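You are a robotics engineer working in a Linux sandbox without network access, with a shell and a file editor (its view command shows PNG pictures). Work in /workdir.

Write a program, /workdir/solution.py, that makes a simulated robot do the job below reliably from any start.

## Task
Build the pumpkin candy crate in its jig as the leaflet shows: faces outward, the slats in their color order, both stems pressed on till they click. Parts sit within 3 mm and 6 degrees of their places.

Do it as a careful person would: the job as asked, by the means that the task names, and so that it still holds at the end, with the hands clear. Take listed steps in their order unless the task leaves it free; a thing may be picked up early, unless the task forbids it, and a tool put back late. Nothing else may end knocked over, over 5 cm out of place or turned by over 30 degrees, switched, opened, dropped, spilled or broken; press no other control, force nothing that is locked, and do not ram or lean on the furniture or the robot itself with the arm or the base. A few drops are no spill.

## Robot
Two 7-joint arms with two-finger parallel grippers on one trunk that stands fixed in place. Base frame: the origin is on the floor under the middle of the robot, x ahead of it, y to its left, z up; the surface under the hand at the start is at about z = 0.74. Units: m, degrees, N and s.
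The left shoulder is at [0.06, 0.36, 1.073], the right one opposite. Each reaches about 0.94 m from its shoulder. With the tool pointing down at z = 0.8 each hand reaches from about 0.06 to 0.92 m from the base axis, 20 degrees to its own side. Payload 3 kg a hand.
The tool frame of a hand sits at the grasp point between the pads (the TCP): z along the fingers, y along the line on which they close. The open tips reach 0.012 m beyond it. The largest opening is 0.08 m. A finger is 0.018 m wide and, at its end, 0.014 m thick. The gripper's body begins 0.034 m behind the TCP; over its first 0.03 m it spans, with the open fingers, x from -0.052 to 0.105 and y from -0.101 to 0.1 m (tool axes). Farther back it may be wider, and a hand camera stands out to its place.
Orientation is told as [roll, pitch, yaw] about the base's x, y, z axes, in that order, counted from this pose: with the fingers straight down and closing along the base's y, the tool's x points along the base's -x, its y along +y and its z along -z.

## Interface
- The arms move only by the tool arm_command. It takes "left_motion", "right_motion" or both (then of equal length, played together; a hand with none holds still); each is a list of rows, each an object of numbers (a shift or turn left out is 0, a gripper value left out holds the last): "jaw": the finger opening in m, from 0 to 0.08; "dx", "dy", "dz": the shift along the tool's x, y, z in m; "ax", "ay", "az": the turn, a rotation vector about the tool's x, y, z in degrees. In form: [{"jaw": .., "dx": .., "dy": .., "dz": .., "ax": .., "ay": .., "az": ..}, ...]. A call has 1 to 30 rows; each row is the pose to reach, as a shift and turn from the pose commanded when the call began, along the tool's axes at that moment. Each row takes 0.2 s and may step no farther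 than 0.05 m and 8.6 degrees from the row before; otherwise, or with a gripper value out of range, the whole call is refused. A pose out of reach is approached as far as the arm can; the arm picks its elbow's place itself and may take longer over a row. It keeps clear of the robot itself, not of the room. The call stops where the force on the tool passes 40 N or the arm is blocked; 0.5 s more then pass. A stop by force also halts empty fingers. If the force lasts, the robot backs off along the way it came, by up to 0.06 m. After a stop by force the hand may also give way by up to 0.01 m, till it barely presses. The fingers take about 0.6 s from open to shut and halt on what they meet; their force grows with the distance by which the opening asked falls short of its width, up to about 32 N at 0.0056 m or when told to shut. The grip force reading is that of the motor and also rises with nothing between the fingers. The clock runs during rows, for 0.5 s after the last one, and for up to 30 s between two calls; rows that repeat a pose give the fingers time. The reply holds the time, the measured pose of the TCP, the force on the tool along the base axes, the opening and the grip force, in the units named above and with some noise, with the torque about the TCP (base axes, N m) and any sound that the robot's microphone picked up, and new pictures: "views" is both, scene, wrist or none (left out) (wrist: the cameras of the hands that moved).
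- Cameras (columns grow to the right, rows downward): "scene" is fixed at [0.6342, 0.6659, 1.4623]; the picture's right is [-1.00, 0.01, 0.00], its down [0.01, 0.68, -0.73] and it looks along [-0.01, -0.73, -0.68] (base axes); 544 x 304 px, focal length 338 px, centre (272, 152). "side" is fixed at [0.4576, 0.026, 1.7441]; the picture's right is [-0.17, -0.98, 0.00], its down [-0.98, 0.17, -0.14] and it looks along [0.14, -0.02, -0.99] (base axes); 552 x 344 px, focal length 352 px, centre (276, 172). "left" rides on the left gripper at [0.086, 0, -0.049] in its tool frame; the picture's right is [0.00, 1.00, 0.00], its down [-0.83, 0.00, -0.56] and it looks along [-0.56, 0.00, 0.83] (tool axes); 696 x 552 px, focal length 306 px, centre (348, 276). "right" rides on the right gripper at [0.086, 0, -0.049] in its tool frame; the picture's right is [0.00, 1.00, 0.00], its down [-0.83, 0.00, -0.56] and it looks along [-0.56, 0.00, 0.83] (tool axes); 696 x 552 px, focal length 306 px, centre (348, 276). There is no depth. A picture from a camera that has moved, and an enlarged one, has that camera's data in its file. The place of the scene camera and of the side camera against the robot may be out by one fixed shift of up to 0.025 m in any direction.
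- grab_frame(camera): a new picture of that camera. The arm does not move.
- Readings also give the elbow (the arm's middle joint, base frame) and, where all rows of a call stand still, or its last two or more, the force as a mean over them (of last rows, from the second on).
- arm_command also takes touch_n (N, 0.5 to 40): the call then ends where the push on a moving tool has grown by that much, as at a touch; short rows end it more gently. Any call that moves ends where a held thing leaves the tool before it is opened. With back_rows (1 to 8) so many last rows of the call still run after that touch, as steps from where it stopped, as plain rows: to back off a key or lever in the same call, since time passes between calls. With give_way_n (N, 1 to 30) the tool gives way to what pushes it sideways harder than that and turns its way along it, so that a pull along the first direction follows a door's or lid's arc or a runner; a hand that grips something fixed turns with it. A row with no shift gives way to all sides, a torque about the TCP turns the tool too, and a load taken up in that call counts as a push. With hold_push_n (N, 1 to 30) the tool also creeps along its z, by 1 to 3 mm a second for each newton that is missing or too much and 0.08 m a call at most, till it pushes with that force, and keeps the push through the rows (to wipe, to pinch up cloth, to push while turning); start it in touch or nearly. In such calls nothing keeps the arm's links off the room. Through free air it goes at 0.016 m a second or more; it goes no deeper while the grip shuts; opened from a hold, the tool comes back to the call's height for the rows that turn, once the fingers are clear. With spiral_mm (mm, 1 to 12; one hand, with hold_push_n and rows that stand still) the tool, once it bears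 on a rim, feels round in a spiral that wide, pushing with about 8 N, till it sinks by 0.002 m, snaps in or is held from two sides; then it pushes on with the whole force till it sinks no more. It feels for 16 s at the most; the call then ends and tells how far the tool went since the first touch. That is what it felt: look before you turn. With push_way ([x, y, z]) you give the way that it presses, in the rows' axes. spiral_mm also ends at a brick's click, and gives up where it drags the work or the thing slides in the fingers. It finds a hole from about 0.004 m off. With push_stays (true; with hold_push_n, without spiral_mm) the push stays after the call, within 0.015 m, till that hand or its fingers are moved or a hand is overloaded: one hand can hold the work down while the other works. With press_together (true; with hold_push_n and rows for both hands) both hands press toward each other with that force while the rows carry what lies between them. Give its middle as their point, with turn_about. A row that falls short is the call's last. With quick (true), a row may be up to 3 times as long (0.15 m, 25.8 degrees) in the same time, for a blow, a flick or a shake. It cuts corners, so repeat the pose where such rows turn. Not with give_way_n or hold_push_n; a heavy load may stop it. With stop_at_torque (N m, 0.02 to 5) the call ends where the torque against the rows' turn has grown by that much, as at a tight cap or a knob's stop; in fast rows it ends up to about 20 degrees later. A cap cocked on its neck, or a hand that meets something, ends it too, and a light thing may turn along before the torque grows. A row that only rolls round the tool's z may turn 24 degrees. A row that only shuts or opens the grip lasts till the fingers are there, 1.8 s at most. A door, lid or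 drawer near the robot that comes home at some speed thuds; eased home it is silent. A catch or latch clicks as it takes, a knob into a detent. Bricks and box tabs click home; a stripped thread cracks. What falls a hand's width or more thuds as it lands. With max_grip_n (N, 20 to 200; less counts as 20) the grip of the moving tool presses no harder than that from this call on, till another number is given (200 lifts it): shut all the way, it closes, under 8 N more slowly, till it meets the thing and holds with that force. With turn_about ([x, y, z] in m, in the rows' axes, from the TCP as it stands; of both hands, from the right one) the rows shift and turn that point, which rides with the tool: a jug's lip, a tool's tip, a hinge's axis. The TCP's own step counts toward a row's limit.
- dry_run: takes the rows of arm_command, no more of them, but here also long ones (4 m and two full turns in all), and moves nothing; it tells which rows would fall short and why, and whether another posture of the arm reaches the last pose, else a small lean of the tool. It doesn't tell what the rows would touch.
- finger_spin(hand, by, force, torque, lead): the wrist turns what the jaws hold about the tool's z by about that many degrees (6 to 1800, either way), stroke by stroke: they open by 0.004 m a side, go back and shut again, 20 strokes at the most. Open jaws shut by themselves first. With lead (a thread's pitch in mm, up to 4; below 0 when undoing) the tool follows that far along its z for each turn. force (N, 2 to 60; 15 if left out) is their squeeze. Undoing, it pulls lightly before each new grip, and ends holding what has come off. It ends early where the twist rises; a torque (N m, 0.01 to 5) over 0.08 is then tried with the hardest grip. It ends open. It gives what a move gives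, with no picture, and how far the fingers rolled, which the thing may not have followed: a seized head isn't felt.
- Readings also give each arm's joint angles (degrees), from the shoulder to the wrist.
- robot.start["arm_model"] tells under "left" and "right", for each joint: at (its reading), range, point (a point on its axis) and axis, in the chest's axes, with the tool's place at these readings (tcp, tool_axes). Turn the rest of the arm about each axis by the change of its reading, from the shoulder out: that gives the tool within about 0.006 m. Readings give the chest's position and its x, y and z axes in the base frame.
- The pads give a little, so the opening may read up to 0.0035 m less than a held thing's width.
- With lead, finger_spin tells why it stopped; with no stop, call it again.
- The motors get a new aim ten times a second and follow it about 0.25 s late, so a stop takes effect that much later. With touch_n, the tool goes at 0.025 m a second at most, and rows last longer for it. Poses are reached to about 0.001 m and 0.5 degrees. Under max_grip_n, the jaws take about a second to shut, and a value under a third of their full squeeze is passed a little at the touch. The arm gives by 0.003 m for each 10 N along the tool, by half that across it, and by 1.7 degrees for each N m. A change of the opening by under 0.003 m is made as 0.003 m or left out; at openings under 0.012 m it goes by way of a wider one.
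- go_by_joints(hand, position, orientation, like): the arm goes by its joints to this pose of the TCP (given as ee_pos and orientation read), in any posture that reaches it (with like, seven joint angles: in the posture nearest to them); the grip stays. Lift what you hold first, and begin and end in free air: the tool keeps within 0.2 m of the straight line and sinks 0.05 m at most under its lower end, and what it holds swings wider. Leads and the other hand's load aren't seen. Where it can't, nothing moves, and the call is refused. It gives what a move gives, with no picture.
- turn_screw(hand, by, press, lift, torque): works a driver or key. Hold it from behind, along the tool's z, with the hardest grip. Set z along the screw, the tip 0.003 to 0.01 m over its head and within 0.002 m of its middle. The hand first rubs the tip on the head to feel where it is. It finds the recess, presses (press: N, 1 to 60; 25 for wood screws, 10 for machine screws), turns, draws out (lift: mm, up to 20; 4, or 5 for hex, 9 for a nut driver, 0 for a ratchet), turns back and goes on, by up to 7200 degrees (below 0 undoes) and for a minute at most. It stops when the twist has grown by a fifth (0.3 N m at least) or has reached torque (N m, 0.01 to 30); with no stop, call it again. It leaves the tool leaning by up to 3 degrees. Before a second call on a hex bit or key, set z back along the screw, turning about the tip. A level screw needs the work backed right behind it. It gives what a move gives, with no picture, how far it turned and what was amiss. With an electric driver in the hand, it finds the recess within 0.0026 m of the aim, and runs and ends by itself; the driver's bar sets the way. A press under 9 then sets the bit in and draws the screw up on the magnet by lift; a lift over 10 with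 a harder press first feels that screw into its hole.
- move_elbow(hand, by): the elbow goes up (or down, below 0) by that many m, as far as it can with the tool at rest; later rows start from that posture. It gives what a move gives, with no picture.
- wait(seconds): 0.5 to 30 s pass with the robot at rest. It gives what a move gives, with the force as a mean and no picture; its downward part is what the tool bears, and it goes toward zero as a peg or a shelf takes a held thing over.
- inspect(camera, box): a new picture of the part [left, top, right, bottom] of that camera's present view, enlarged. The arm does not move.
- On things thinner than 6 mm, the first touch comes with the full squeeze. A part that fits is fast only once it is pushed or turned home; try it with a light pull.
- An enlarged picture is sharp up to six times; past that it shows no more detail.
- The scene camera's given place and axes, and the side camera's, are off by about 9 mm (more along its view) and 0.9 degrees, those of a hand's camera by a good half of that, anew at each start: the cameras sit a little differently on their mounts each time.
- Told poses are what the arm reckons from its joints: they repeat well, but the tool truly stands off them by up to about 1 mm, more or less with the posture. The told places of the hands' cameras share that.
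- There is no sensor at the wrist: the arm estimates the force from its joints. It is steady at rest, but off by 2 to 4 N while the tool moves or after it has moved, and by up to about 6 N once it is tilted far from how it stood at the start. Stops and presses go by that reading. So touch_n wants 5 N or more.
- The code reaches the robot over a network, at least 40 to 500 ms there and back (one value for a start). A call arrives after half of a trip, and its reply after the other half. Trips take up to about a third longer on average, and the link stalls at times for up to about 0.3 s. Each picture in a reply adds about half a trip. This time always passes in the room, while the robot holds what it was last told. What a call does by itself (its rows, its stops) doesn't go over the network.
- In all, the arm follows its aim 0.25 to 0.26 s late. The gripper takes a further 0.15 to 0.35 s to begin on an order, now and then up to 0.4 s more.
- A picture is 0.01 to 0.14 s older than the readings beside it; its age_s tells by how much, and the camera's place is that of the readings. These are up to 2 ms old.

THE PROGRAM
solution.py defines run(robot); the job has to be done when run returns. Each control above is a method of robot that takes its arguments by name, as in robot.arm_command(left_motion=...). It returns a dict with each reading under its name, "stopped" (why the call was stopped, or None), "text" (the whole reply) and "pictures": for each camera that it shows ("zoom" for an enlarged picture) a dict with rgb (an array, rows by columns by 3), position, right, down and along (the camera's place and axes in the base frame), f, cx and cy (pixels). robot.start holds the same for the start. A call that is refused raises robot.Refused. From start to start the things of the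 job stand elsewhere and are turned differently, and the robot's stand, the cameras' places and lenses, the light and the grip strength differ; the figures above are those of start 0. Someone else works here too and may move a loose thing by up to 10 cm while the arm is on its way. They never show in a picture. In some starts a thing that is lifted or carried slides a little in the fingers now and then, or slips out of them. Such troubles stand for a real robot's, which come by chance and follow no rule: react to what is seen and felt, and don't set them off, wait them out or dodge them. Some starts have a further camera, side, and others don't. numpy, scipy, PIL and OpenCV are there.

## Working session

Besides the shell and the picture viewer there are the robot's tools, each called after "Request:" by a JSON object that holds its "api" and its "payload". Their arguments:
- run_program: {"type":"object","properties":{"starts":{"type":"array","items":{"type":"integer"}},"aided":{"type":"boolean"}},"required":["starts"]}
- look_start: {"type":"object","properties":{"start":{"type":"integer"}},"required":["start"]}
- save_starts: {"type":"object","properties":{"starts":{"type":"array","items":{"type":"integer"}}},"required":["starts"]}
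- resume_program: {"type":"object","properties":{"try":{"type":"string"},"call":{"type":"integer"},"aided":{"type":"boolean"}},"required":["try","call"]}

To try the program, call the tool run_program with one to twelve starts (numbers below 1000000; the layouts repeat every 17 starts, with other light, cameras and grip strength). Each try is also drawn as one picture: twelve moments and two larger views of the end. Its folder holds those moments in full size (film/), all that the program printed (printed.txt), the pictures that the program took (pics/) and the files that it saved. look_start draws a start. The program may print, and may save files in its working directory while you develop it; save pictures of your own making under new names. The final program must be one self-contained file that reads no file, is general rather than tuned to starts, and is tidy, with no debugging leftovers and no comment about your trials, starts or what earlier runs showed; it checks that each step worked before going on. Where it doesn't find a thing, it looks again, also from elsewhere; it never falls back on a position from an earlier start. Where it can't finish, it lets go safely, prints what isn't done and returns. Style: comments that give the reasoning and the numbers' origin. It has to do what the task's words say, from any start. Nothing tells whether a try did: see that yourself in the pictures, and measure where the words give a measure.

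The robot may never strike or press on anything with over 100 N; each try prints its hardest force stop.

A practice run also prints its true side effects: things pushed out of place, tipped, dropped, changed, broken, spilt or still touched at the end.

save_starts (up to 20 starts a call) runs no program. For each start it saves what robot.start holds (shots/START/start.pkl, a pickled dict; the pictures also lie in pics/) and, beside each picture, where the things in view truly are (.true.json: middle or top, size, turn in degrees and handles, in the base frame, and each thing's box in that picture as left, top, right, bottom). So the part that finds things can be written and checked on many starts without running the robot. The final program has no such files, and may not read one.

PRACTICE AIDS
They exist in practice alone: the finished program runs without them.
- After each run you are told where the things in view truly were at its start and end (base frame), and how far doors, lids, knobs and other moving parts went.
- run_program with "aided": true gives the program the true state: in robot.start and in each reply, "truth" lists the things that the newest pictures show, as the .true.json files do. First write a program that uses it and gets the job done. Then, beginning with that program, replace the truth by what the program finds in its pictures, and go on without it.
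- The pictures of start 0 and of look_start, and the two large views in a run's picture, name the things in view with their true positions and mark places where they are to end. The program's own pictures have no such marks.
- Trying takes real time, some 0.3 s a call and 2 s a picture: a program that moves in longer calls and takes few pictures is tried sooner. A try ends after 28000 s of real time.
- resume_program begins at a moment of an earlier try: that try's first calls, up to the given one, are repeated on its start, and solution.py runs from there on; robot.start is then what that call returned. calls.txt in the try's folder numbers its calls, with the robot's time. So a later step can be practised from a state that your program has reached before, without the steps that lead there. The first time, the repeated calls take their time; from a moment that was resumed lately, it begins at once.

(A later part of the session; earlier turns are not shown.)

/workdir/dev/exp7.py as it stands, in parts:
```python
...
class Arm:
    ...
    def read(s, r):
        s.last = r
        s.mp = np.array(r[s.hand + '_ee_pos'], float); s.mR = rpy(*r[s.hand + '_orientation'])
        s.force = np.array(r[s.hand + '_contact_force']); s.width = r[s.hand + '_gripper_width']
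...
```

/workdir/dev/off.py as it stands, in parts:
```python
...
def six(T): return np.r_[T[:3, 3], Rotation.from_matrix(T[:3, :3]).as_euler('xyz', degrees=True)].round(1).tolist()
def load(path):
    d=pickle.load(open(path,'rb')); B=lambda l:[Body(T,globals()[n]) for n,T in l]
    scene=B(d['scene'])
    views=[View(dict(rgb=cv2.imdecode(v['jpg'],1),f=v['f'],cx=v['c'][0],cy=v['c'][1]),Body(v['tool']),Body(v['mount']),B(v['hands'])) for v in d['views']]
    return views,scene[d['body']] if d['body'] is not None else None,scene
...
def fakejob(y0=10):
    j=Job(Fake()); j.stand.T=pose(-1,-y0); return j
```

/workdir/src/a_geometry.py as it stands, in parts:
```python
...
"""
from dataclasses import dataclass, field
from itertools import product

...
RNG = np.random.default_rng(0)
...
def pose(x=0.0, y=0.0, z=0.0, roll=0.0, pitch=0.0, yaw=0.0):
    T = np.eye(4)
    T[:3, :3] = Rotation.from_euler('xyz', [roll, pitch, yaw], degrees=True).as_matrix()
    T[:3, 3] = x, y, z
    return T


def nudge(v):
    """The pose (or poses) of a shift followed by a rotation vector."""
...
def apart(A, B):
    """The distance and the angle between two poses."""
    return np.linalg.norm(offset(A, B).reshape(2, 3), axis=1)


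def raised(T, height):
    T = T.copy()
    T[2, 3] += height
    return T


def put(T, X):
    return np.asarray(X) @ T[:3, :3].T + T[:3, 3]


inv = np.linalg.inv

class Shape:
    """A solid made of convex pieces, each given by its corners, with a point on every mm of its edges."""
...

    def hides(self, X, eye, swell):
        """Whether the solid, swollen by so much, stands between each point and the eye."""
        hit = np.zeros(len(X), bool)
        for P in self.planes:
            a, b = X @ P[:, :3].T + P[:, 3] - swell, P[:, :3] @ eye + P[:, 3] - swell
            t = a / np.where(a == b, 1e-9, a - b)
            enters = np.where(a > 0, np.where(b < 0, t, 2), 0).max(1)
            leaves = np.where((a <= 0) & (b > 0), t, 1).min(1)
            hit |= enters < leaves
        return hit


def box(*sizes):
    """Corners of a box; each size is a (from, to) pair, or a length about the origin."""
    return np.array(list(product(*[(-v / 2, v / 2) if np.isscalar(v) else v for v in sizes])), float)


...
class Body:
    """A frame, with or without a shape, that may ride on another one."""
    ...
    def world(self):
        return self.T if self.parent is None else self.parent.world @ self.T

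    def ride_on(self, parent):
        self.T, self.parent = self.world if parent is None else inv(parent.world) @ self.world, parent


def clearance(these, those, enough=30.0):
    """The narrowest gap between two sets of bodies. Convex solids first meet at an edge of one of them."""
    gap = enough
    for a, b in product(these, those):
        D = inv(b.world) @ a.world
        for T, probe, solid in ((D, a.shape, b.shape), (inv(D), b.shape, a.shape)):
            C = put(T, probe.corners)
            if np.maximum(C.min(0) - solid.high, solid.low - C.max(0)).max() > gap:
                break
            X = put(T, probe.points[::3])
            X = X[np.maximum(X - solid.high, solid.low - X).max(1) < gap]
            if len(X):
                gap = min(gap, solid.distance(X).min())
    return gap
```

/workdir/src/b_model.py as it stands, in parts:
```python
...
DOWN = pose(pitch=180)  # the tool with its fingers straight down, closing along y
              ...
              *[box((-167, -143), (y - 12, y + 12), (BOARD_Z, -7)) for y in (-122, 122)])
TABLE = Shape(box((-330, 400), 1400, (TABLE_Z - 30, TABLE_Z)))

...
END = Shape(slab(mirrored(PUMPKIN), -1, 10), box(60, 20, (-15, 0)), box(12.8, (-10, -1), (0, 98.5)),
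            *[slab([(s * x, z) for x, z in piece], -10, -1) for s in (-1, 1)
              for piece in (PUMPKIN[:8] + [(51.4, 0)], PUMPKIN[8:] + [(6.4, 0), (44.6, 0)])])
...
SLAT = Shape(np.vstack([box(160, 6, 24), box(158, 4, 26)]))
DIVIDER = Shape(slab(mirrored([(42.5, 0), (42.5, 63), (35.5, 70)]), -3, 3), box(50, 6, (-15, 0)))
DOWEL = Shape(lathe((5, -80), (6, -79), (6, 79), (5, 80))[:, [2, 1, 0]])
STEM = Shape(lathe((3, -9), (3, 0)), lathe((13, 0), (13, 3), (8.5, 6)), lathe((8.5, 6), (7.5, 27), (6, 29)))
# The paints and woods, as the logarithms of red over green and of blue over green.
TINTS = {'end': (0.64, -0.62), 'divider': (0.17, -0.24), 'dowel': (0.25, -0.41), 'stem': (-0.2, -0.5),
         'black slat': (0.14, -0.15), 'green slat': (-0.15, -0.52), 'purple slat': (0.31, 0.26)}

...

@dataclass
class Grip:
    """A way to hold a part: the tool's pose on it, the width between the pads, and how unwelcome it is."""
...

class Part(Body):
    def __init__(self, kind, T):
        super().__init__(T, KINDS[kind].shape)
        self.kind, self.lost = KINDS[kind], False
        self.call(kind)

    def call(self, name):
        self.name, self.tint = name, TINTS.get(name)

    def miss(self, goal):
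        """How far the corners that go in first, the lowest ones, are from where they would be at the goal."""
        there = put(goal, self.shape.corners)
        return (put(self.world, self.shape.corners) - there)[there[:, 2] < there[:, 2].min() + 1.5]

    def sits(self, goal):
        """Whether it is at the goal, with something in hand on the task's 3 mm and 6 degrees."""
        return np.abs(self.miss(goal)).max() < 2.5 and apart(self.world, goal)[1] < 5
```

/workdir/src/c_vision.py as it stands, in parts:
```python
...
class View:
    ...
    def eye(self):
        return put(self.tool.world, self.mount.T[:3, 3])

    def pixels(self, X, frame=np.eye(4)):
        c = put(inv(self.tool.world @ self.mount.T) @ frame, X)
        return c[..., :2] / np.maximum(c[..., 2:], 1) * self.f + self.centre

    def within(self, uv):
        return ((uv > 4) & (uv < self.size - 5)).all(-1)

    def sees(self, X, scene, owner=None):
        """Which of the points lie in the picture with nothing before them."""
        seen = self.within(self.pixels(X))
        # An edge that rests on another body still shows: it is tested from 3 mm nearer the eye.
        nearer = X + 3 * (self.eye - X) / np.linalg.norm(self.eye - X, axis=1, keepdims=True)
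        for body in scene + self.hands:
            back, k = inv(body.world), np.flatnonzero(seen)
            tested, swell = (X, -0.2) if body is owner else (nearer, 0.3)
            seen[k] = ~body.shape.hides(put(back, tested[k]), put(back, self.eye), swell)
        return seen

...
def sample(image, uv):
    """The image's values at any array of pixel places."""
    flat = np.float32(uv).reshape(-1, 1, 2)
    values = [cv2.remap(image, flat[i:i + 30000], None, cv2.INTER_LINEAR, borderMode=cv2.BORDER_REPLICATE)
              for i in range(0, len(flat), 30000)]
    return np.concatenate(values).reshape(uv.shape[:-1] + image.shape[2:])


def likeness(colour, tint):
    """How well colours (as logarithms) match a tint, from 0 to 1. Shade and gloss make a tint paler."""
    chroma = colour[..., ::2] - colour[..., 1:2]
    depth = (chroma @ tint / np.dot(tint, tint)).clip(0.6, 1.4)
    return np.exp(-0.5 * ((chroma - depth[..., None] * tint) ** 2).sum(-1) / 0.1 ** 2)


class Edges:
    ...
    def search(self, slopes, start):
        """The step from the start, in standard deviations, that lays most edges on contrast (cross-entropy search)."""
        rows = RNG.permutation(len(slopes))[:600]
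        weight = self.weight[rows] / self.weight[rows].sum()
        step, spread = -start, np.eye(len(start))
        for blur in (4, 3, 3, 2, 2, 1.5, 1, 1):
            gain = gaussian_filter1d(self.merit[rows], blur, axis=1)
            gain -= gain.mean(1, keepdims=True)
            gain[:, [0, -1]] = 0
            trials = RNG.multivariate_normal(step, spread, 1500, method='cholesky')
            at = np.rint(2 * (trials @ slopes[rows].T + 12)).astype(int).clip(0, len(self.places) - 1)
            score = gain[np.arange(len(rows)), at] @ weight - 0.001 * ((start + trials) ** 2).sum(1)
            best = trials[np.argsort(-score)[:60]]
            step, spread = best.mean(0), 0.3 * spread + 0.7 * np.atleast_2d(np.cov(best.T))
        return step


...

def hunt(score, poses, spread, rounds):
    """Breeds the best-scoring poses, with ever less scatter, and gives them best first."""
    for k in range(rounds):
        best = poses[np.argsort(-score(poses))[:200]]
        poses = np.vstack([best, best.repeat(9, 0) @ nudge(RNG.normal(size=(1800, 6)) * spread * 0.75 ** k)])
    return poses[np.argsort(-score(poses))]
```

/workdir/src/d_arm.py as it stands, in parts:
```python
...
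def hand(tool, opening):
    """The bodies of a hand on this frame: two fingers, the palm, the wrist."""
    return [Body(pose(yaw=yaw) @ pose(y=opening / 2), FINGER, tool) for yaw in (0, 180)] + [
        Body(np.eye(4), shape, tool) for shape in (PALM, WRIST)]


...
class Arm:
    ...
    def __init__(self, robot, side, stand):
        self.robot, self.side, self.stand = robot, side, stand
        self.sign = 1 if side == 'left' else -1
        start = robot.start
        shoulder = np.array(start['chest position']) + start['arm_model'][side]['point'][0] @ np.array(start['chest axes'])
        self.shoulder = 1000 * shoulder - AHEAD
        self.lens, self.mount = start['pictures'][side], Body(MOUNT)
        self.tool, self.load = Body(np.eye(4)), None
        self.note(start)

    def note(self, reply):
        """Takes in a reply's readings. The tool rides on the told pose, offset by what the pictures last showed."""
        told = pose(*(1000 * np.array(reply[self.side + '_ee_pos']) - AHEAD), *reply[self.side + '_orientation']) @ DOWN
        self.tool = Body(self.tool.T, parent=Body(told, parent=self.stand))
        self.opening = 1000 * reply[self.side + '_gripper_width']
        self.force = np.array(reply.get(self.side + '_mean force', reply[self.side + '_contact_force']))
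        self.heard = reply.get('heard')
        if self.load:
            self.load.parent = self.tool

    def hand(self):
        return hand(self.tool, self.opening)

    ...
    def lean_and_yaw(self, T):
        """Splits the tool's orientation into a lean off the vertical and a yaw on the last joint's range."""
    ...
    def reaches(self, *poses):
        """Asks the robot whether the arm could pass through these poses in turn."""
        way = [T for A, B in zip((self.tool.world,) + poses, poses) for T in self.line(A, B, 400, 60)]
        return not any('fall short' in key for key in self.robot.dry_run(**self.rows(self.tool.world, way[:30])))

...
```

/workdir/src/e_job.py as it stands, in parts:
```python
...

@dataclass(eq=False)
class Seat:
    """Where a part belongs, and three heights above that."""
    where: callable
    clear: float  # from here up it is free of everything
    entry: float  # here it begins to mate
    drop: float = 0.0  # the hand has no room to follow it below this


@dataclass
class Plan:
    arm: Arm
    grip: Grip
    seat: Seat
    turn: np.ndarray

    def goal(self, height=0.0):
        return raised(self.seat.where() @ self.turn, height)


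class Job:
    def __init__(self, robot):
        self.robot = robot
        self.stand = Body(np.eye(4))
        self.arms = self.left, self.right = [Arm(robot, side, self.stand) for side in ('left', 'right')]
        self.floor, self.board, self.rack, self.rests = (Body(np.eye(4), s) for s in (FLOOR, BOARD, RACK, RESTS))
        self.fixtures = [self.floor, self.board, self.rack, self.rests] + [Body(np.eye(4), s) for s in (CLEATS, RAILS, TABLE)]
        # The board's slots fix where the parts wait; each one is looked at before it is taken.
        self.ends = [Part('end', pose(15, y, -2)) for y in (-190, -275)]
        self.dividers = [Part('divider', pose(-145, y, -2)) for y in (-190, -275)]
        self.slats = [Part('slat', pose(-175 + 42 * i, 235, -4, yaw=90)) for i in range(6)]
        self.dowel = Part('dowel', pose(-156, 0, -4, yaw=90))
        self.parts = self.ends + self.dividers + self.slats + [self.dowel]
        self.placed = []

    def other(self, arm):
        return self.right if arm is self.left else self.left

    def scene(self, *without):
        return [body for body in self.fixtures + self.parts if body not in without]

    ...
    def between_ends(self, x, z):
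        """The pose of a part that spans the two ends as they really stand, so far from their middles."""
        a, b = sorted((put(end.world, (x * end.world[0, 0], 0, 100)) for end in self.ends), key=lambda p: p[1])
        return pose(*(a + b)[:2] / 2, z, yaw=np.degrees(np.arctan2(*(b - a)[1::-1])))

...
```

```bash
cd /workdir && mkdir -p old && cp -r src old/src_ctx2 && python3 - <<'E'
import re
def sub(path, a, b, n=1):
    s=open(path).read(); assert a in s, (path,a); open(path,'w').write(s.replace(a,b,n))
A='src/a_geometry.py'
sub(A,'''def put(T, X):''','''def backed(T, distance):
    """The tool's pose drawn back as steeply upward as it can go with a part between its fingers."""
    way = np.array([0, 0, 1]) - T[2, 1] * T[:3, 1]
    return pose(*distance * way / np.linalg.norm(way)) @ T


def put(T, X):''')
s=open(A).read()
i=s.index('    def hides('); j=s.index('def box(')
s=s[:i]+'''    def meets(self, eye, X, swell):
        """At what fraction of the way from the eye to each point the solid, swollen by so much, is first met."""
        first = np.full(len(X), np.inf)
        for P in self.planes:
            a = P[:, :3] @ eye + P[:, 3] - swell
            rate = (X - eye) @ P[:, :3].T + 1e-9
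            enters = np.where(rate < 0, -a / rate, 0).max(1).clip(0)
            leaves = np.where(rate > 0, -a / rate, np.inf).min(1)
            first = np.where(enters < leaves, np.minimum(first, enters), first)
        return first


'''+s[j:]
s=s.replace('''def clearance(''','''def clearance(''')
s=s.replace('''self.world, parent

''','''self.world, parent

    def meets(self, eye, X, swell=0.0):
        back = inv(self.world)
        return self.shape.meets(put(back, eye), put(back, X), swell)

''',1)
s=s.replace('from dataclasses import dataclass, field','from dataclasses import dataclass, replace')
open(A,'w').write(s)

C='src/c_vision.py'
sub(C,'''            back, k = inv(body.world), np.flatnonzero(seen)
            tested, swell = (X, -0.2) if body is owner else (nearer, 0.3)
            seen[k] = ~body.shape.hides(put(back, tested[k]), put(back, self.eye), swell)
''','''            tested, swell = (X, -0.2) if body is owner else (nearer, 0.3)
            seen[seen] = body.meets(self.eye, tested[seen], swell) >= 1
''')
open(C,'a').close()
s=open(C).read().rstrip('\n')+'''


class Traces:
    """Where a view shows a part's tint that the known scene doesn't explain, on every third pixel."""

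    def __init__(self, view, part, scene):
        self.view = view
        uv = np.stack(np.meshgrid(*[np.arange(1, n, 3) for n in view.size]), axis=-1)
        rays = np.dstack([(uv - view.centre) / view.f, np.ones(uv.shape[:2])]) @ (view.tool.world @ view.mount.T)[:3, :3].T
        self.rays = rays / np.linalg.norm(rays, axis=2, keepdims=True)
        bodies = scene + view.hands
        depths = np.array([body.meets(view.eye, view.eye + self.rays.reshape(-1, 3), 1) for body in bodies])
        self.depth = np.float32(depths.min(0).clip(0, 2000).reshape(uv.shape[:2]))
        twins = np.array([body.tint == part.tint for body in bodies])[depths.argmin(0)].reshape(uv.shape[:2])
        like = np.float32(likeness(cv2.blur(view.image, (3, 3))[1::3, 1::3], part.tint))
        # A wide patch of much the same tint, such as the mat, counts for less than a spot of 20 mm.
        around = cv2.GaussianBlur(like, (0, 0), 20 * view.f / np.median(self.depth) / 3)
        self.merit = np.where(cv2.dilate(np.uint8(twins), np.ones((3, 3))), np.float32(-0.1), like - 0.6 * around - 0.25)

    def leads(self, n):
        """So many points on the rays of the likeliest pixels, up to 60 mm before what is known to lie behind."""
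        odds = self.merit.clip(0).ravel().astype(float) ** 2 + 1e-9
        k = RNG.choice(len(odds), n, p=odds / odds.sum())
        return self.view.eye + self.rays.reshape(-1, 3)[k] * (self.depth.ravel()[k] - RNG.uniform(0, 60, n))[:, None]

    def score(self, X):
        """The mean merit of each set of points; those that are hidden or out of the picture count against it a little."""
        uv = self.view.pixels(X)
        shown = self.view.within(uv) & (np.linalg.norm(X - self.view.eye, axis=-1) < sample(self.depth, (uv - 1) / 3) + 4)
        return np.where(shown, sample(self.merit, (uv - 1) / 3), -0.05).mean(-1)


def track_down(part, views, scene, allowed):
    """The poses at which the part would best fill its traces in all the views, best first."""
    traces = [Traces(view, part, scene) for view in views]
    middle = part.shape.points.mean(0)
    X = 0.9 * (part.shape.points[RNG.choice(len(part.shape.points), 40)] - middle)

    def score(poses):
        return sum(trace.score(spread(poses, X)) for trace in traces) - 10 * ~allowed(poses[:, :3, 3])

    poses = nudge(np.c_[np.vstack([trace.leads(2000) for trace in traces]), np.zeros((2000 * len(traces), 3))])
    poses[:, :3, :3] = Rotation.random(len(poses), random_state=RNG).as_matrix()
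    return hunt(score, poses, np.array([10, 10, 10, 25, 25, 25]), 9) @ pose(*-middle)


'''
open(C,'w').write(s)
sub(A,'''inv = np.linalg.inv''','''def spread(poses, X):
    """The points as each of the poses puts them."""
    return np.einsum('nij,kj->nki', poses[:, :3, :3], X) + poses[:, None, :3, 3]


inv = np.linalg.inv''')
s=open(C).read()
s=s.replace('''def hunt(score, poses, spread, rounds):''','''def hunt(score, poses, scatter, rounds):''').replace('* spread * 0.75 ** k','* scatter * 0.75 ** k')
s=s.replace('step, spread = -start','step, cloud = -start').replace('multivariate_normal(step, spread,','multivariate_normal(step, cloud,').replace('step, spread = best.mean(0), 0.3 * spread +','step, cloud = best.mean(0), 0.3 * cloud +')
open(C,'w').write(s)
E
cat > /tmp/t2.py <<'E'
exec(open('dev/off.py').read())
Y0,S=pickle.load(open('dev/stems.pkl','rb'))
for n in (10,2,5,1):
    views=[]
    for k in (2,3,4): v,_,scene=load(f'runs/011_start{n}/v00{k}.pkl'); views+=v
    for b in scene:
        if b.shape is SLAT and round(b.T[0,3]) in (-175,-49): b.tint=TINTS['green slat']
    for b in scene:
        if b.tint: b.tint=TINTS['stem']
    for r in range(3):
        t=time.time()
        st=Part('stem',np.eye(4))
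        P=track_down(st,views,scene,lambda X:(np.abs(X[:,:2]-(-30,0))<(290,420)).all(1)&(X[:,2]<150))
        st.T=P[0]; scene.append(st)
        print(n,put(P[0],(0,0,10)).round(0),P[0][:3,2].round(2),round(time.time()-t,1))
    print(S[n])
E
python3 /tmp/t2.py
```

```text
10 [-156.  123.    8.] [ 0.02  0.01 -1.  ] 9.7
10 [-113. -143.   -8.] [ 0.28 -0.83 -0.47] 10.0
10 [121. 250. -15.] [-0.72 -0.53  0.44] 11.6
[(-155, 122, 3, -90.0, 0), (-113, -141, -9, -18.0, 103)]
2 [-160.  123.    7.] [ 0.44 -0.08 -0.9 ] 9.8
2 [-108. -134.   -6.] [-0.42  0.29  0.86] 11.6
2 [115. 243. -17.] [-0.09 -0.99  0.08] 13.6
[(-155, 122, 3, -90.0, 0), (-108, -134, -9, 159.0, 103)]
5 [-154.  121.    7.] [-0.24 -0.38  0.89] 11.3
5 [ -70. -130.   -5.] [ 0.54 -0.03 -0.84] 10.8
5 [ 108. -137.  -18.] [-0.14  0.99  0.  ] 10.9
[(-155, 122, 3, -90.0, 0), (-70, -135, -9, 19.0, 103)]
1 [-156.  122.    6.] [-0.12 -0.59  0.8 ] 10.4
1 [ 164. -136.  -16.] [-0.87  0.03  0.5 ] 10.7
1 [115. 245. -24.] [-0.47 -0.88  0.09] 12.8
[(-155, 122, 3, -90.0, 0), (168, -138, -18, -172.0, 103)]
```

```bash
cd /workdir && python3 - <<'E'
def sub(path, a, b, n=1):
    s=open(path).read(); assert a in s, (path,a); open(path,'w').write(s.replace(a,b,n))
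B='src/b_model.py'
s=open(B).read()
i=s.index('@dataclass\nclass Grip'); j=s.index('class Part(Body)')
s=s[:i]+'''@dataclass(eq=False)
class Grip:
    """A way to hold a part: the tool's pose on it, the width between the pads, and how unwelcome it is."""
    T: np.ndarray
    width: float
    cost: float = 0.0


def grips(width, spots, tilts, frame=np.eye(4)):
    """Grips that close along the frame's y at the (x, z, cost) spots, with the camera on either side."""
    return [Grip(frame @ pose(x, 0, z, pitch=tilt) @ pose(yaw=yaw) @ DOWN, width, cost + 0.1 * abs(tilt))
            for (x, z, cost), tilt, yaw in product(spots, tilts, (0, 180))]


@dataclass
class Kind:
    name: str
    shape: Shape
    grips: list
    turns: list  # the turns after which the part is the same as before
    axis: int = None  # of a round part


HALF_TURN = [pose(), pose(yaw=180)]
TILTS = (0, -10, 10, -20, 20, -30, 30)
KINDS = {kind.name: kind for kind in (
    Kind('end', END, grips(20, [(0, 89, 0), (0, 93, 2), (0, 99, 5)], TILTS + (-40, 40)), [pose()]),
    # The hand follows a slat down between the ends only if its camera hangs out over one of them.
    Kind('slat', SLAT, grips(6, [(x, z, x / 20 + z - 9) for x in (0, 20, 32, 41) for z in (9, 12)], range(-20, 21, 5)),
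         HALF_TURN + [pose(roll=180), pose(pitch=180)]),
    # The palm cannot sink below the ends' tops, so a divider is held by its rim.
    Kind('divider', DIVIDER, grips(6, [(x, 73, x / 20) for x in (0, 12, 22)], TILTS[:5]), HALF_TURN),
    Kind('dowel', DOWEL, grips(12, [(x, 1, x / 10) for x in (0, 25)], TILTS), HALF_TURN, 0),
    # A stem lies with its top 13 degrees down and its -x up; a hand that leans on it can also stand it up.
    Kind('stem', STEM, grips(23, [(0, 21, 0)], TILTS[:3]) + grips(25, [(-6, 17, 0)], (-58, -66))
         + grips(26, [(-2, 9, 0), (-5, 10, 1)], (-73, -88, -103, -118, -133)),
         [pose(yaw=a) for a in range(0, 360, 30)], 2))}


'''+s[j:]
s=s.replace('''    def miss(self, goal):''','''    def level(self):
        """Rolls the model of a round part about its axis, till its y lies level as its grips expect."""
        k, R = self.kind.axis, self.T[:3, :3]
        if k is not None and abs(R[2, k]) < 0.99:
            y = np.cross((0, 0, 1), R[:, k])
            self.T[:3, :3] = Rotation.align_vectors([R[:, k], y], np.eye(3)[[k, 1]])[0].as_matrix()

    def miss(self, goal):''')
s=s.replace('''TABLE = Shape(''','''CRATE = Shape(box(150, 184, (0, 112)))  # the room that the finished crate takes up
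TABLE = Shape(''')
s=s.replace("'stem': (-0.2, -0.5)","'stem': (-0.18, -0.5)")
open(B,'w').write(s)
sub('src/c_vision.py','''        twins = np.array([body.tint == part.tint for body in bodies])[depths.argmin(0)].reshape(uv.shape[:2])
''','''        alike = [body.tint is not None and np.hypot(*np.subtract(body.tint, part.tint)) < 0.2 for body in bodies]
        twins = np.array(alike)[depths.argmin(0)].reshape(uv.shape[:2])
''')
sub('src/a_geometry.py','from itertools import product','from functools import cache\nfrom itertools import product')
D='src/d_arm.py'
sub(D,'''        self.tool, self.load = Body(np.eye(4)), None
''','''        self.tool, self.load, self.clicks = Body(np.eye(4)), None, 0
''')
sub(D,'''        self.heard = reply.get('heard')
''','''        self.clicks += 'snap' in str(reply.get('heard'))
''')
open('src/e_plan.py','w').write('''# ---------------------------------------------------------------- choosing a hand and a grip

FINGER_GAP = 7  # on each side of a part, as the fingers go past it


@dataclass(eq=False)
class Seat:
    """Where a part belongs, and some heights above that."""
    where: callable
    clear: float  # from here up it is free of everything
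    entry: float  # here it begins to mate
    drops: tuple = (0,)  # here it may be let go, if the hand has no room to follow it all the way
    cost: float = 0.0  # of leaving the other seat to the part's twin


@dataclass
class Plan:
    arm: Arm
    grip: Grip
    cost: float
    seat: Seat = None
    turn: np.ndarray = None
    drop: float = 0.0

    def goal(self, height=0.0):
        return raised(self.seat.where() @ self.turn, height)


def strain(arm, T):
    """A cost for working at T: near full stretch, or near the last joint's stops, the arm is less exact."""
    if T[2, 2] > -0.3:
        return np.inf
    slack, turned = min(arm.slack(T), arm.slack(raised(T, 90))), arm.lean_and_yaw(T)[2]
    return np.inf if slack < 4 or turned > 155 else 0.25 * max(0, 30 - slack) + 0.05 * max(0, turned - 110)


class Planner:
    """Finds the cheapest way to move one part among the given bodies. The costs only rank the ways."""

    def __init__(self, part, bodies):
        self.part, self.bodies = part, bodies
        self.grips = [replace(grip, T=turn @ grip.T) for grip, turn in product(part.kind.grips, part.kind.turns)]

    def crowding(self, grip, T):
        """A cost for the lack of room for a hand that takes or leaves the part at T."""
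        ghost, bodies, gap = Body(np.eye(4)), self.bodies + [Body(T, self.part.shape)], 5
        moving = hand(ghost, grip.width + 2 * FINGER_GAP)
        for distance in (0, 15, 35, 60, 90):
            ghost.T = backed(T @ grip.T, distance)
            gap = clearance(moving, bodies, gap)
            if gap <= 0:
                return np.inf
        return 1.5 * (5 - gap)

    def takings(self, arms):
        """The plans that only take the part from where it is."""
        return [Plan(arm, grip, cost) for arm, grip in product(arms, self.grips)
                if (cost := grip.cost + strain(arm, self.part.world @ grip.T)) < np.inf]

    def placings(self, plan, seats):
        """The plans that carry this one on to a seat."""
        arm, here = plan.arm, self.part.world @ plan.grip.T
        for seat, turn in product(seats, self.part.kind.turns):
            there = seat.where() @ turn @ plan.grip.T
            if (cost := plan.cost + seat.cost + strain(arm, there)) < np.inf:
                spin = abs(arm.lean_and_yaw(here)[1] - arm.lean_and_yaw(there)[1])
                cost += 0.03 * spin + 0.003 * apart(here, there)[0]
                yield from (Plan(arm, plan.grip, cost + 0.75 * drop, seat, turn, drop) for drop in seat.drops)

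    def cheapest(self, plans, taking):
        """The best of the plans, once room and reach are checked. taking gives the cost of taking by a grip."""
        best, limit = None, np.inf
        for plan in sorted(plans, key=lambda plan: plan.cost):
            if plan.cost >= limit:
                break
            here = self.part.world @ plan.grip.T
            cost, way = plan.cost + taking(plan.grip), [] if plan.arm.load else [backed(here, 60), here, raised(here, 40)]
            if cost < limit and plan.seat:
                cost += self.crowding(plan.grip, plan.goal(plan.drop))
                way += [plan.goal(height) @ plan.grip.T for height in (plan.seat.clear + 15, plan.drop)]
            if cost < limit and plan.arm.reaches(*way):
                best, limit = replace(plan, cost=cost), cost
        return best

    def fetch(self, arms, seats=None):
        """The plan to take the part from where it is, and on to one of the seats if any are given."""
        taking = cache(lambda grip: self.crowding(grip, self.part.world))
        plans = self.takings(arms)
        return self.cheapest([p for plan in plans for p in self.placings(plan, seats)] if seats else plans, taking)


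''')
E
git mv -k src/e_job.py src/f_job.py 2>/dev/null || mv src/e_job.py src/f_job.py
cat > /tmp/t3.py <<'E'
exec(open('dev/off.py').read())
for y0 in (-90,-40,10,60):
    j=fakejob(y0); j.ends[1].T=j.ends[1].T@pose(yaw=180)
    X=[(-175+42*i) for i in range(6)]
    j.slats=[j.slats[i] for i in (2,5,0,3,1,4)]
    print('y0',y0)
    steps=[(j.ends,[Seat(lambda s=s: pose(0, 82 * s, 0, yaw=90 - 90 * s), 15, 15) for s in (1, -1)])]
    for level in range(3):
        z=13+26*level
        steps.append((j.slats[2*level:2*level+2],[Seat(lambda x=x,z=z: j.between_ends(x,z),119-z,119-z,(0,4,8)) for x in (48,-48)]))
    steps+=[(j.dividers,[Seat(lambda y=y: pose(0,y,0),93,15,(4,6,8,10)) for y in (24,-24)]),([j.dowel],[Seat(lambda: j.between_ends(0,104.5),13.5,13.5)])]
    for parts,seats in steps:
        t=time.time()
        if len(parts)==2:
            for seat,other in zip(seats,seats[::-1]):
                p=Planner(parts[1],j.scene(*parts)).fetch(j.arms,[replace(other,cost=0)]); seat.cost=p.cost if p else 100
        for part in parts:
            p=Planner(part,j.scene(part)).fetch(j.arms,seats)
            if not p: print('  NONE',part.name); continue
            print('  ',part.name,part.T[:2,3].round(),p.arm.side,'->',p.goal()[:2,3].round(),'cost',round(p.cost-p.seat.cost,1),'drop',p.drop,'grip',six(p.grip.T@DOWN),'slack',round(p.arm.slack(part.world@p.grip.T)),round(p.arm.slack(p.goal()@p.grip.T)),round(time.time()-t))
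            part.T=p.goal(); seats.remove(p.seat)
            for s in seats: s.cost=0
E
sed -i '/^FINGER_GAP/d' src/f_job.py && python3 - <<'E'
s=open('/workdir/src/f_job.py').read()
i=s.index('@dataclass(eq=False)\nclass Seat'); j=s.index('class Job:')
open('/workdir/src/f_job.py','w').write(s[:i]+s[j:])
E
python3 /tmp/t3.py
```

```text
y0 -90
   end [  15. -190.] right -> [ 0. 82.] cost 1.6 drop 0 grip [0.0, 0.0, 89.0, 0.0, -0.0, 0.0] slack 97 32 0
   end [  15. -275.] right -> [  0. -82.] cost 0.6 drop 0 grip [0.0, 0.0, 89.0, 0.0, -0.0, 180.0] slack 101 91 0
   slat [-91. 235.] right -> [48.  0.] cost 16.0 drop 4 grip [-41.0, 0.0, 12.0, -0.0, 5.0, -0.0] slack 32 24 5
   slat [ 35. 235.] left -> [-48.   0.] cost 14.1 drop 8 grip [32.0, 0.0, 9.0, 0.0, 5.0, 180.0] slack 47 26 7
   slat [-175.  235.] right -> [48.  0.] cost 2.8 drop 0 grip [-32.0, 0.0, 9.0, 0.0, -0.0, -0.0] slack 100 29 1
   slat [-49. 235.] left -> [-48.   0.] cost 2.3 drop 0 grip [32.0, 0.0, 9.0, 0.0, -0.0, 180.0] slack 132 38 1
   slat [-133.  235.] right -> [48.  0.] cost 2.5 drop 0 grip [-20.0, 0.0, 9.0, 0.0, -5.0, -0.0] slack 72 32 1
   slat [ -7. 235.] left -> [-48.   0.] cost 1.4 drop 0 grip [0.0, 0.0, 9.0, 0.0, -5.0, 180.0] slack 88 32 1
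   divider [-145. -190.] right -> [ 0. 24.] cost 8.3 drop 8 grip [0.0, 0.0, 73.0, 0.0, -0.0, 0.0] slack 255 56 3
   divider [-145. -275.] right -> [  0. -24.] cost 8.4 drop 8 grip [0.0, 0.0, 73.0, 0.0, -0.0, 0.0] slack 260 73 3
   dowel [-156.    0.] right -> [0. 0.] cost 2.1 drop 0 grip [0.0, 0.0, 1.0, 0.0, -0.0, 0.0] slack 198 65 0
y0 -40
   end [  15. -190.] right -> [ 0. 82.] cost 1.8 drop 0 grip [0.0, 0.0, 89.0, 0.0, -10.0, 0.0] slack 123 37 0
   end [  15. -275.] right -> [  0. -82.] cost 0.6 drop 0 grip [0.0, 0.0, 89.0, 0.0, -0.0, 180.0] slack 100 76 0
   slat [-91. 235.] right -> [48.  0.] cost 25.3 drop 8 grip [-41.0, 0.0, 12.0, 0.0, -5.0, -0.0] slack 22 19 4
   slat [ 35. 235.] left -> [-48.   0.] cost 12.2 drop 4 grip [41.0, 0.0, 12.0, 0.0, 10.0, 180.0] slack 57 49 7
   slat [-175.  235.] right -> [48.  0.] cost 5.1 drop 0 grip [-32.0, 0.0, 9.0, 0.0, -10.0, -0.0] slack 88 24 1
   slat [-49. 235.] left -> [-48.   0.] cost 2.3 drop 0 grip [32.0, 0.0, 9.0, 0.0, -0.0, 180.0] slack 144 64 2
   slat [-133.  235.] right -> [48.  0.] cost 3.9 drop 0 grip [-20.0, 0.0, 9.0, 0.0, -20.0, -0.0] slack 68 32 1
   slat [ -7. 235.] left -> [-48.   0.] cost 0.7 drop 0 grip [0.0, 0.0, 9.0, 0.0, -0.0, 180.0] slack 96 49 1
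   divider [-145. -190.] right -> [ 0. 24.] cost 8.3 drop 8 grip [0.0, 0.0, 73.0, 0.0, -0.0, 0.0] slack 245 35 3
   divider [-145. -275.] right -> [  0. -24.] cost 8.4 drop 8 grip [0.0, 0.0, 73.0, 0.0, -0.0, -0.0] slack 259 55 4
   dowel [-156.    0.] right -> [0. 0.] cost 2.1 drop 0 grip [0.0, 0.0, 1.0, 0.0, -0.0, 0.0] slack 174 46 0
y0 10
   end [  15. -190.] right -> [ 0. 82.] cost 4.8 drop 0 grip [0.0, 0.0, 93.0, 0.0, -20.0, 0.0] slack 140 35 0
   end [  15. -275.] right -> [  0. -82.] cost 0.6 drop 0 grip [0.0, 0.0, 89.0, 0.0, -0.0, 180.0] slack 95 58 0
   slat [-91. 235.] left -> [-48.   0.] cost 12.1 drop 4 grip [41.0, 0.0, 12.0, 0.0, 10.0, 180.0] slack 189 73 8
   slat [ 35. 235.] left -> [48.  0.] cost 23.3 drop 8 grip [41.0, 0.0, 12.0, 0.0, -5.0, 180.0] slack 72 9 9
   slat [-175.  235.] left -> [-48.   0.] cost 2.4 drop 0 grip [32.0, 0.0, 9.0, 0.0, -0.0, 180.0] slack 275 88 2
   slat [-49. 235.] left -> [48.  0.] cost 7.5 drop 0 grip [32.0, 0.0, 9.0, 0.0, -10.0, 180.0] slack 155 13 2
   slat [-133.  235.] left -> [-48.   0.] cost 0.8 drop 0 grip [0.0, 0.0, 9.0, 0.0, -0.0, 180.0] slack 228 74 1
   slat [ -7. 235.] left -> [48.  0.] cost 5.5 drop 0 grip [32.0, 0.0, 9.0, 0.0, -20.0, 180.0] slack 114 26 1
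   divider [-145. -190.] left -> [ 0. 24.] cost 8.3 drop 8 grip [0.0, 0.0, 73.0, 0.0, -0.0, 0.0] slack 38 42 3
   divider [-145. -275.] right -> [  0. -24.] cost 8.4 drop 8 grip [0.0, 0.0, 73.0, 0.0, -0.0, 0.0] slack 252 34 3
   dowel [-156.    0.] left -> [0. 0.] cost 3.3 drop 0 grip [0.0, 0.0, 1.0, 0.0, -0.0, 180.0] slack 159 32 0
y0 60
   end [  15. -190.] right -> [ 0. 82.] cost 10.0 drop 0 grip [0.0, 0.0, 99.0, 0.0, -30.0, 0.0] slack 148 25 0
   end [  15. -275.] right -> [  0. -82.] cost 0.6 drop 0 grip [0.0, 0.0, 89.0, 0.0, -0.0, 180.0] slack 86 38 0
   slat [-91. 235.] left -> [-48.   0.] cost 12.1 drop 4 grip [41.0, 0.0, 12.0, 0.0, 10.0, 180.0] slack 196 95 10
   slat [ 35. 235.] left -> [48.  0.] cost 17.7 drop 4 grip [41.0, 0.0, 12.0, 0.0, 5.0, 180.0] slack 73 14 13
   slat [-175.  235.] left -> [-48.   0.] cost 2.4 drop 0 grip [32.0, 0.0, 9.0, 0.0, -0.0, 180.0] slack 280 108 2
   slat [-49. 235.] left -> [48.  0.] cost 3.4 drop 0 grip [32.0, 0.0, 9.0, 0.0, -10.0, 180.0] slack 157 30 2
   slat [-133.  235.] left -> [-48.   0.] cost 0.8 drop 0 grip [0.0, 0.0, 9.0, 0.0, -0.0, 180.0] slack 236 97 1
   slat [ -7. 235.] left -> [48.  0.] cost 3.3 drop 0 grip [20.0, 0.0, 9.0, 0.0, -15.0, 180.0] slack 115 33 1
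   divider [-145. -190.] left -> [ 0. 24.] cost 8.3 drop 8 grip [0.0, 0.0, 73.0, 0.0, -0.0, 0.0] slack 73 62 4
   divider [-145. -275.] left -> [  0. -24.] cost 9.9 drop 8 grip [-22.0, 0.0, 73.0, 0.0, 10.0, 180.0] slack 51 93 5
   dowel [-156.    0.] left -> [0. 0.] cost 2.1 drop 0 grip [0.0, 0.0, 1.0, 0.0, -0.0, 180.0] slack 184 53 0
```

```bash
cd /workdir && sed -i 's/for x in (0, 20, 32, 41) for z in (9, 12)/for x in (0, 20, 32, 41, 47) for z in (9, 12)/' src/b_model.py && python3 /tmp/t3.py | grep -E "y0|slat \[(-91| 35)"
```

```text
y0 -90
   slat [-91. 235.] right -> [48.  0.] cost 14.2 drop 4 grip [-47.0, 0.0, 12.0, -0.0, 5.0, -0.0] slack 36 26 4
   slat [ 35. 235.] left -> [-48.   0.] cost 13.2 drop 4 grip [47.0, 0.0, 12.0, 0.0, 5.0, 180.0] slack 52 35 6
y0 -40
   slat [-91. 235.] right -> [48.  0.] cost 23.2 drop 4 grip [-47.0, 0.0, 12.0, 0.0, -0.0, -0.0] slack 15 16 5
   slat [ 35. 235.] left -> [-48.   0.] cost 11.7 drop 0 grip [47.0, 0.0, 12.0, 0.0, 15.0, 180.0] slack 55 42 8
y0 10
   slat [-91. 235.] left -> [-48.   0.] cost 11.8 drop 0 grip [47.0, 0.0, 12.0, 0.0, 15.0, 180.0] slack 187 67 8
   slat [ 35. 235.] left -> [48.  0.] cost 20.9 drop 4 grip [47.0, 0.0, 12.0, 0.0, -0.0, 180.0] slack 72 5 9
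y0 60
   slat [-91. 235.] left -> [-48.   0.] cost 11.8 drop 0 grip [47.0, 0.0, 12.0, 0.0, 15.0, 180.0] slack 194 90 11
   slat [ 35. 235.] left -> [48.  0.] cost 16.5 drop 4 grip [47.0, 0.0, 12.0, 0.0, -0.0, 180.0] slack 74 22 14
```

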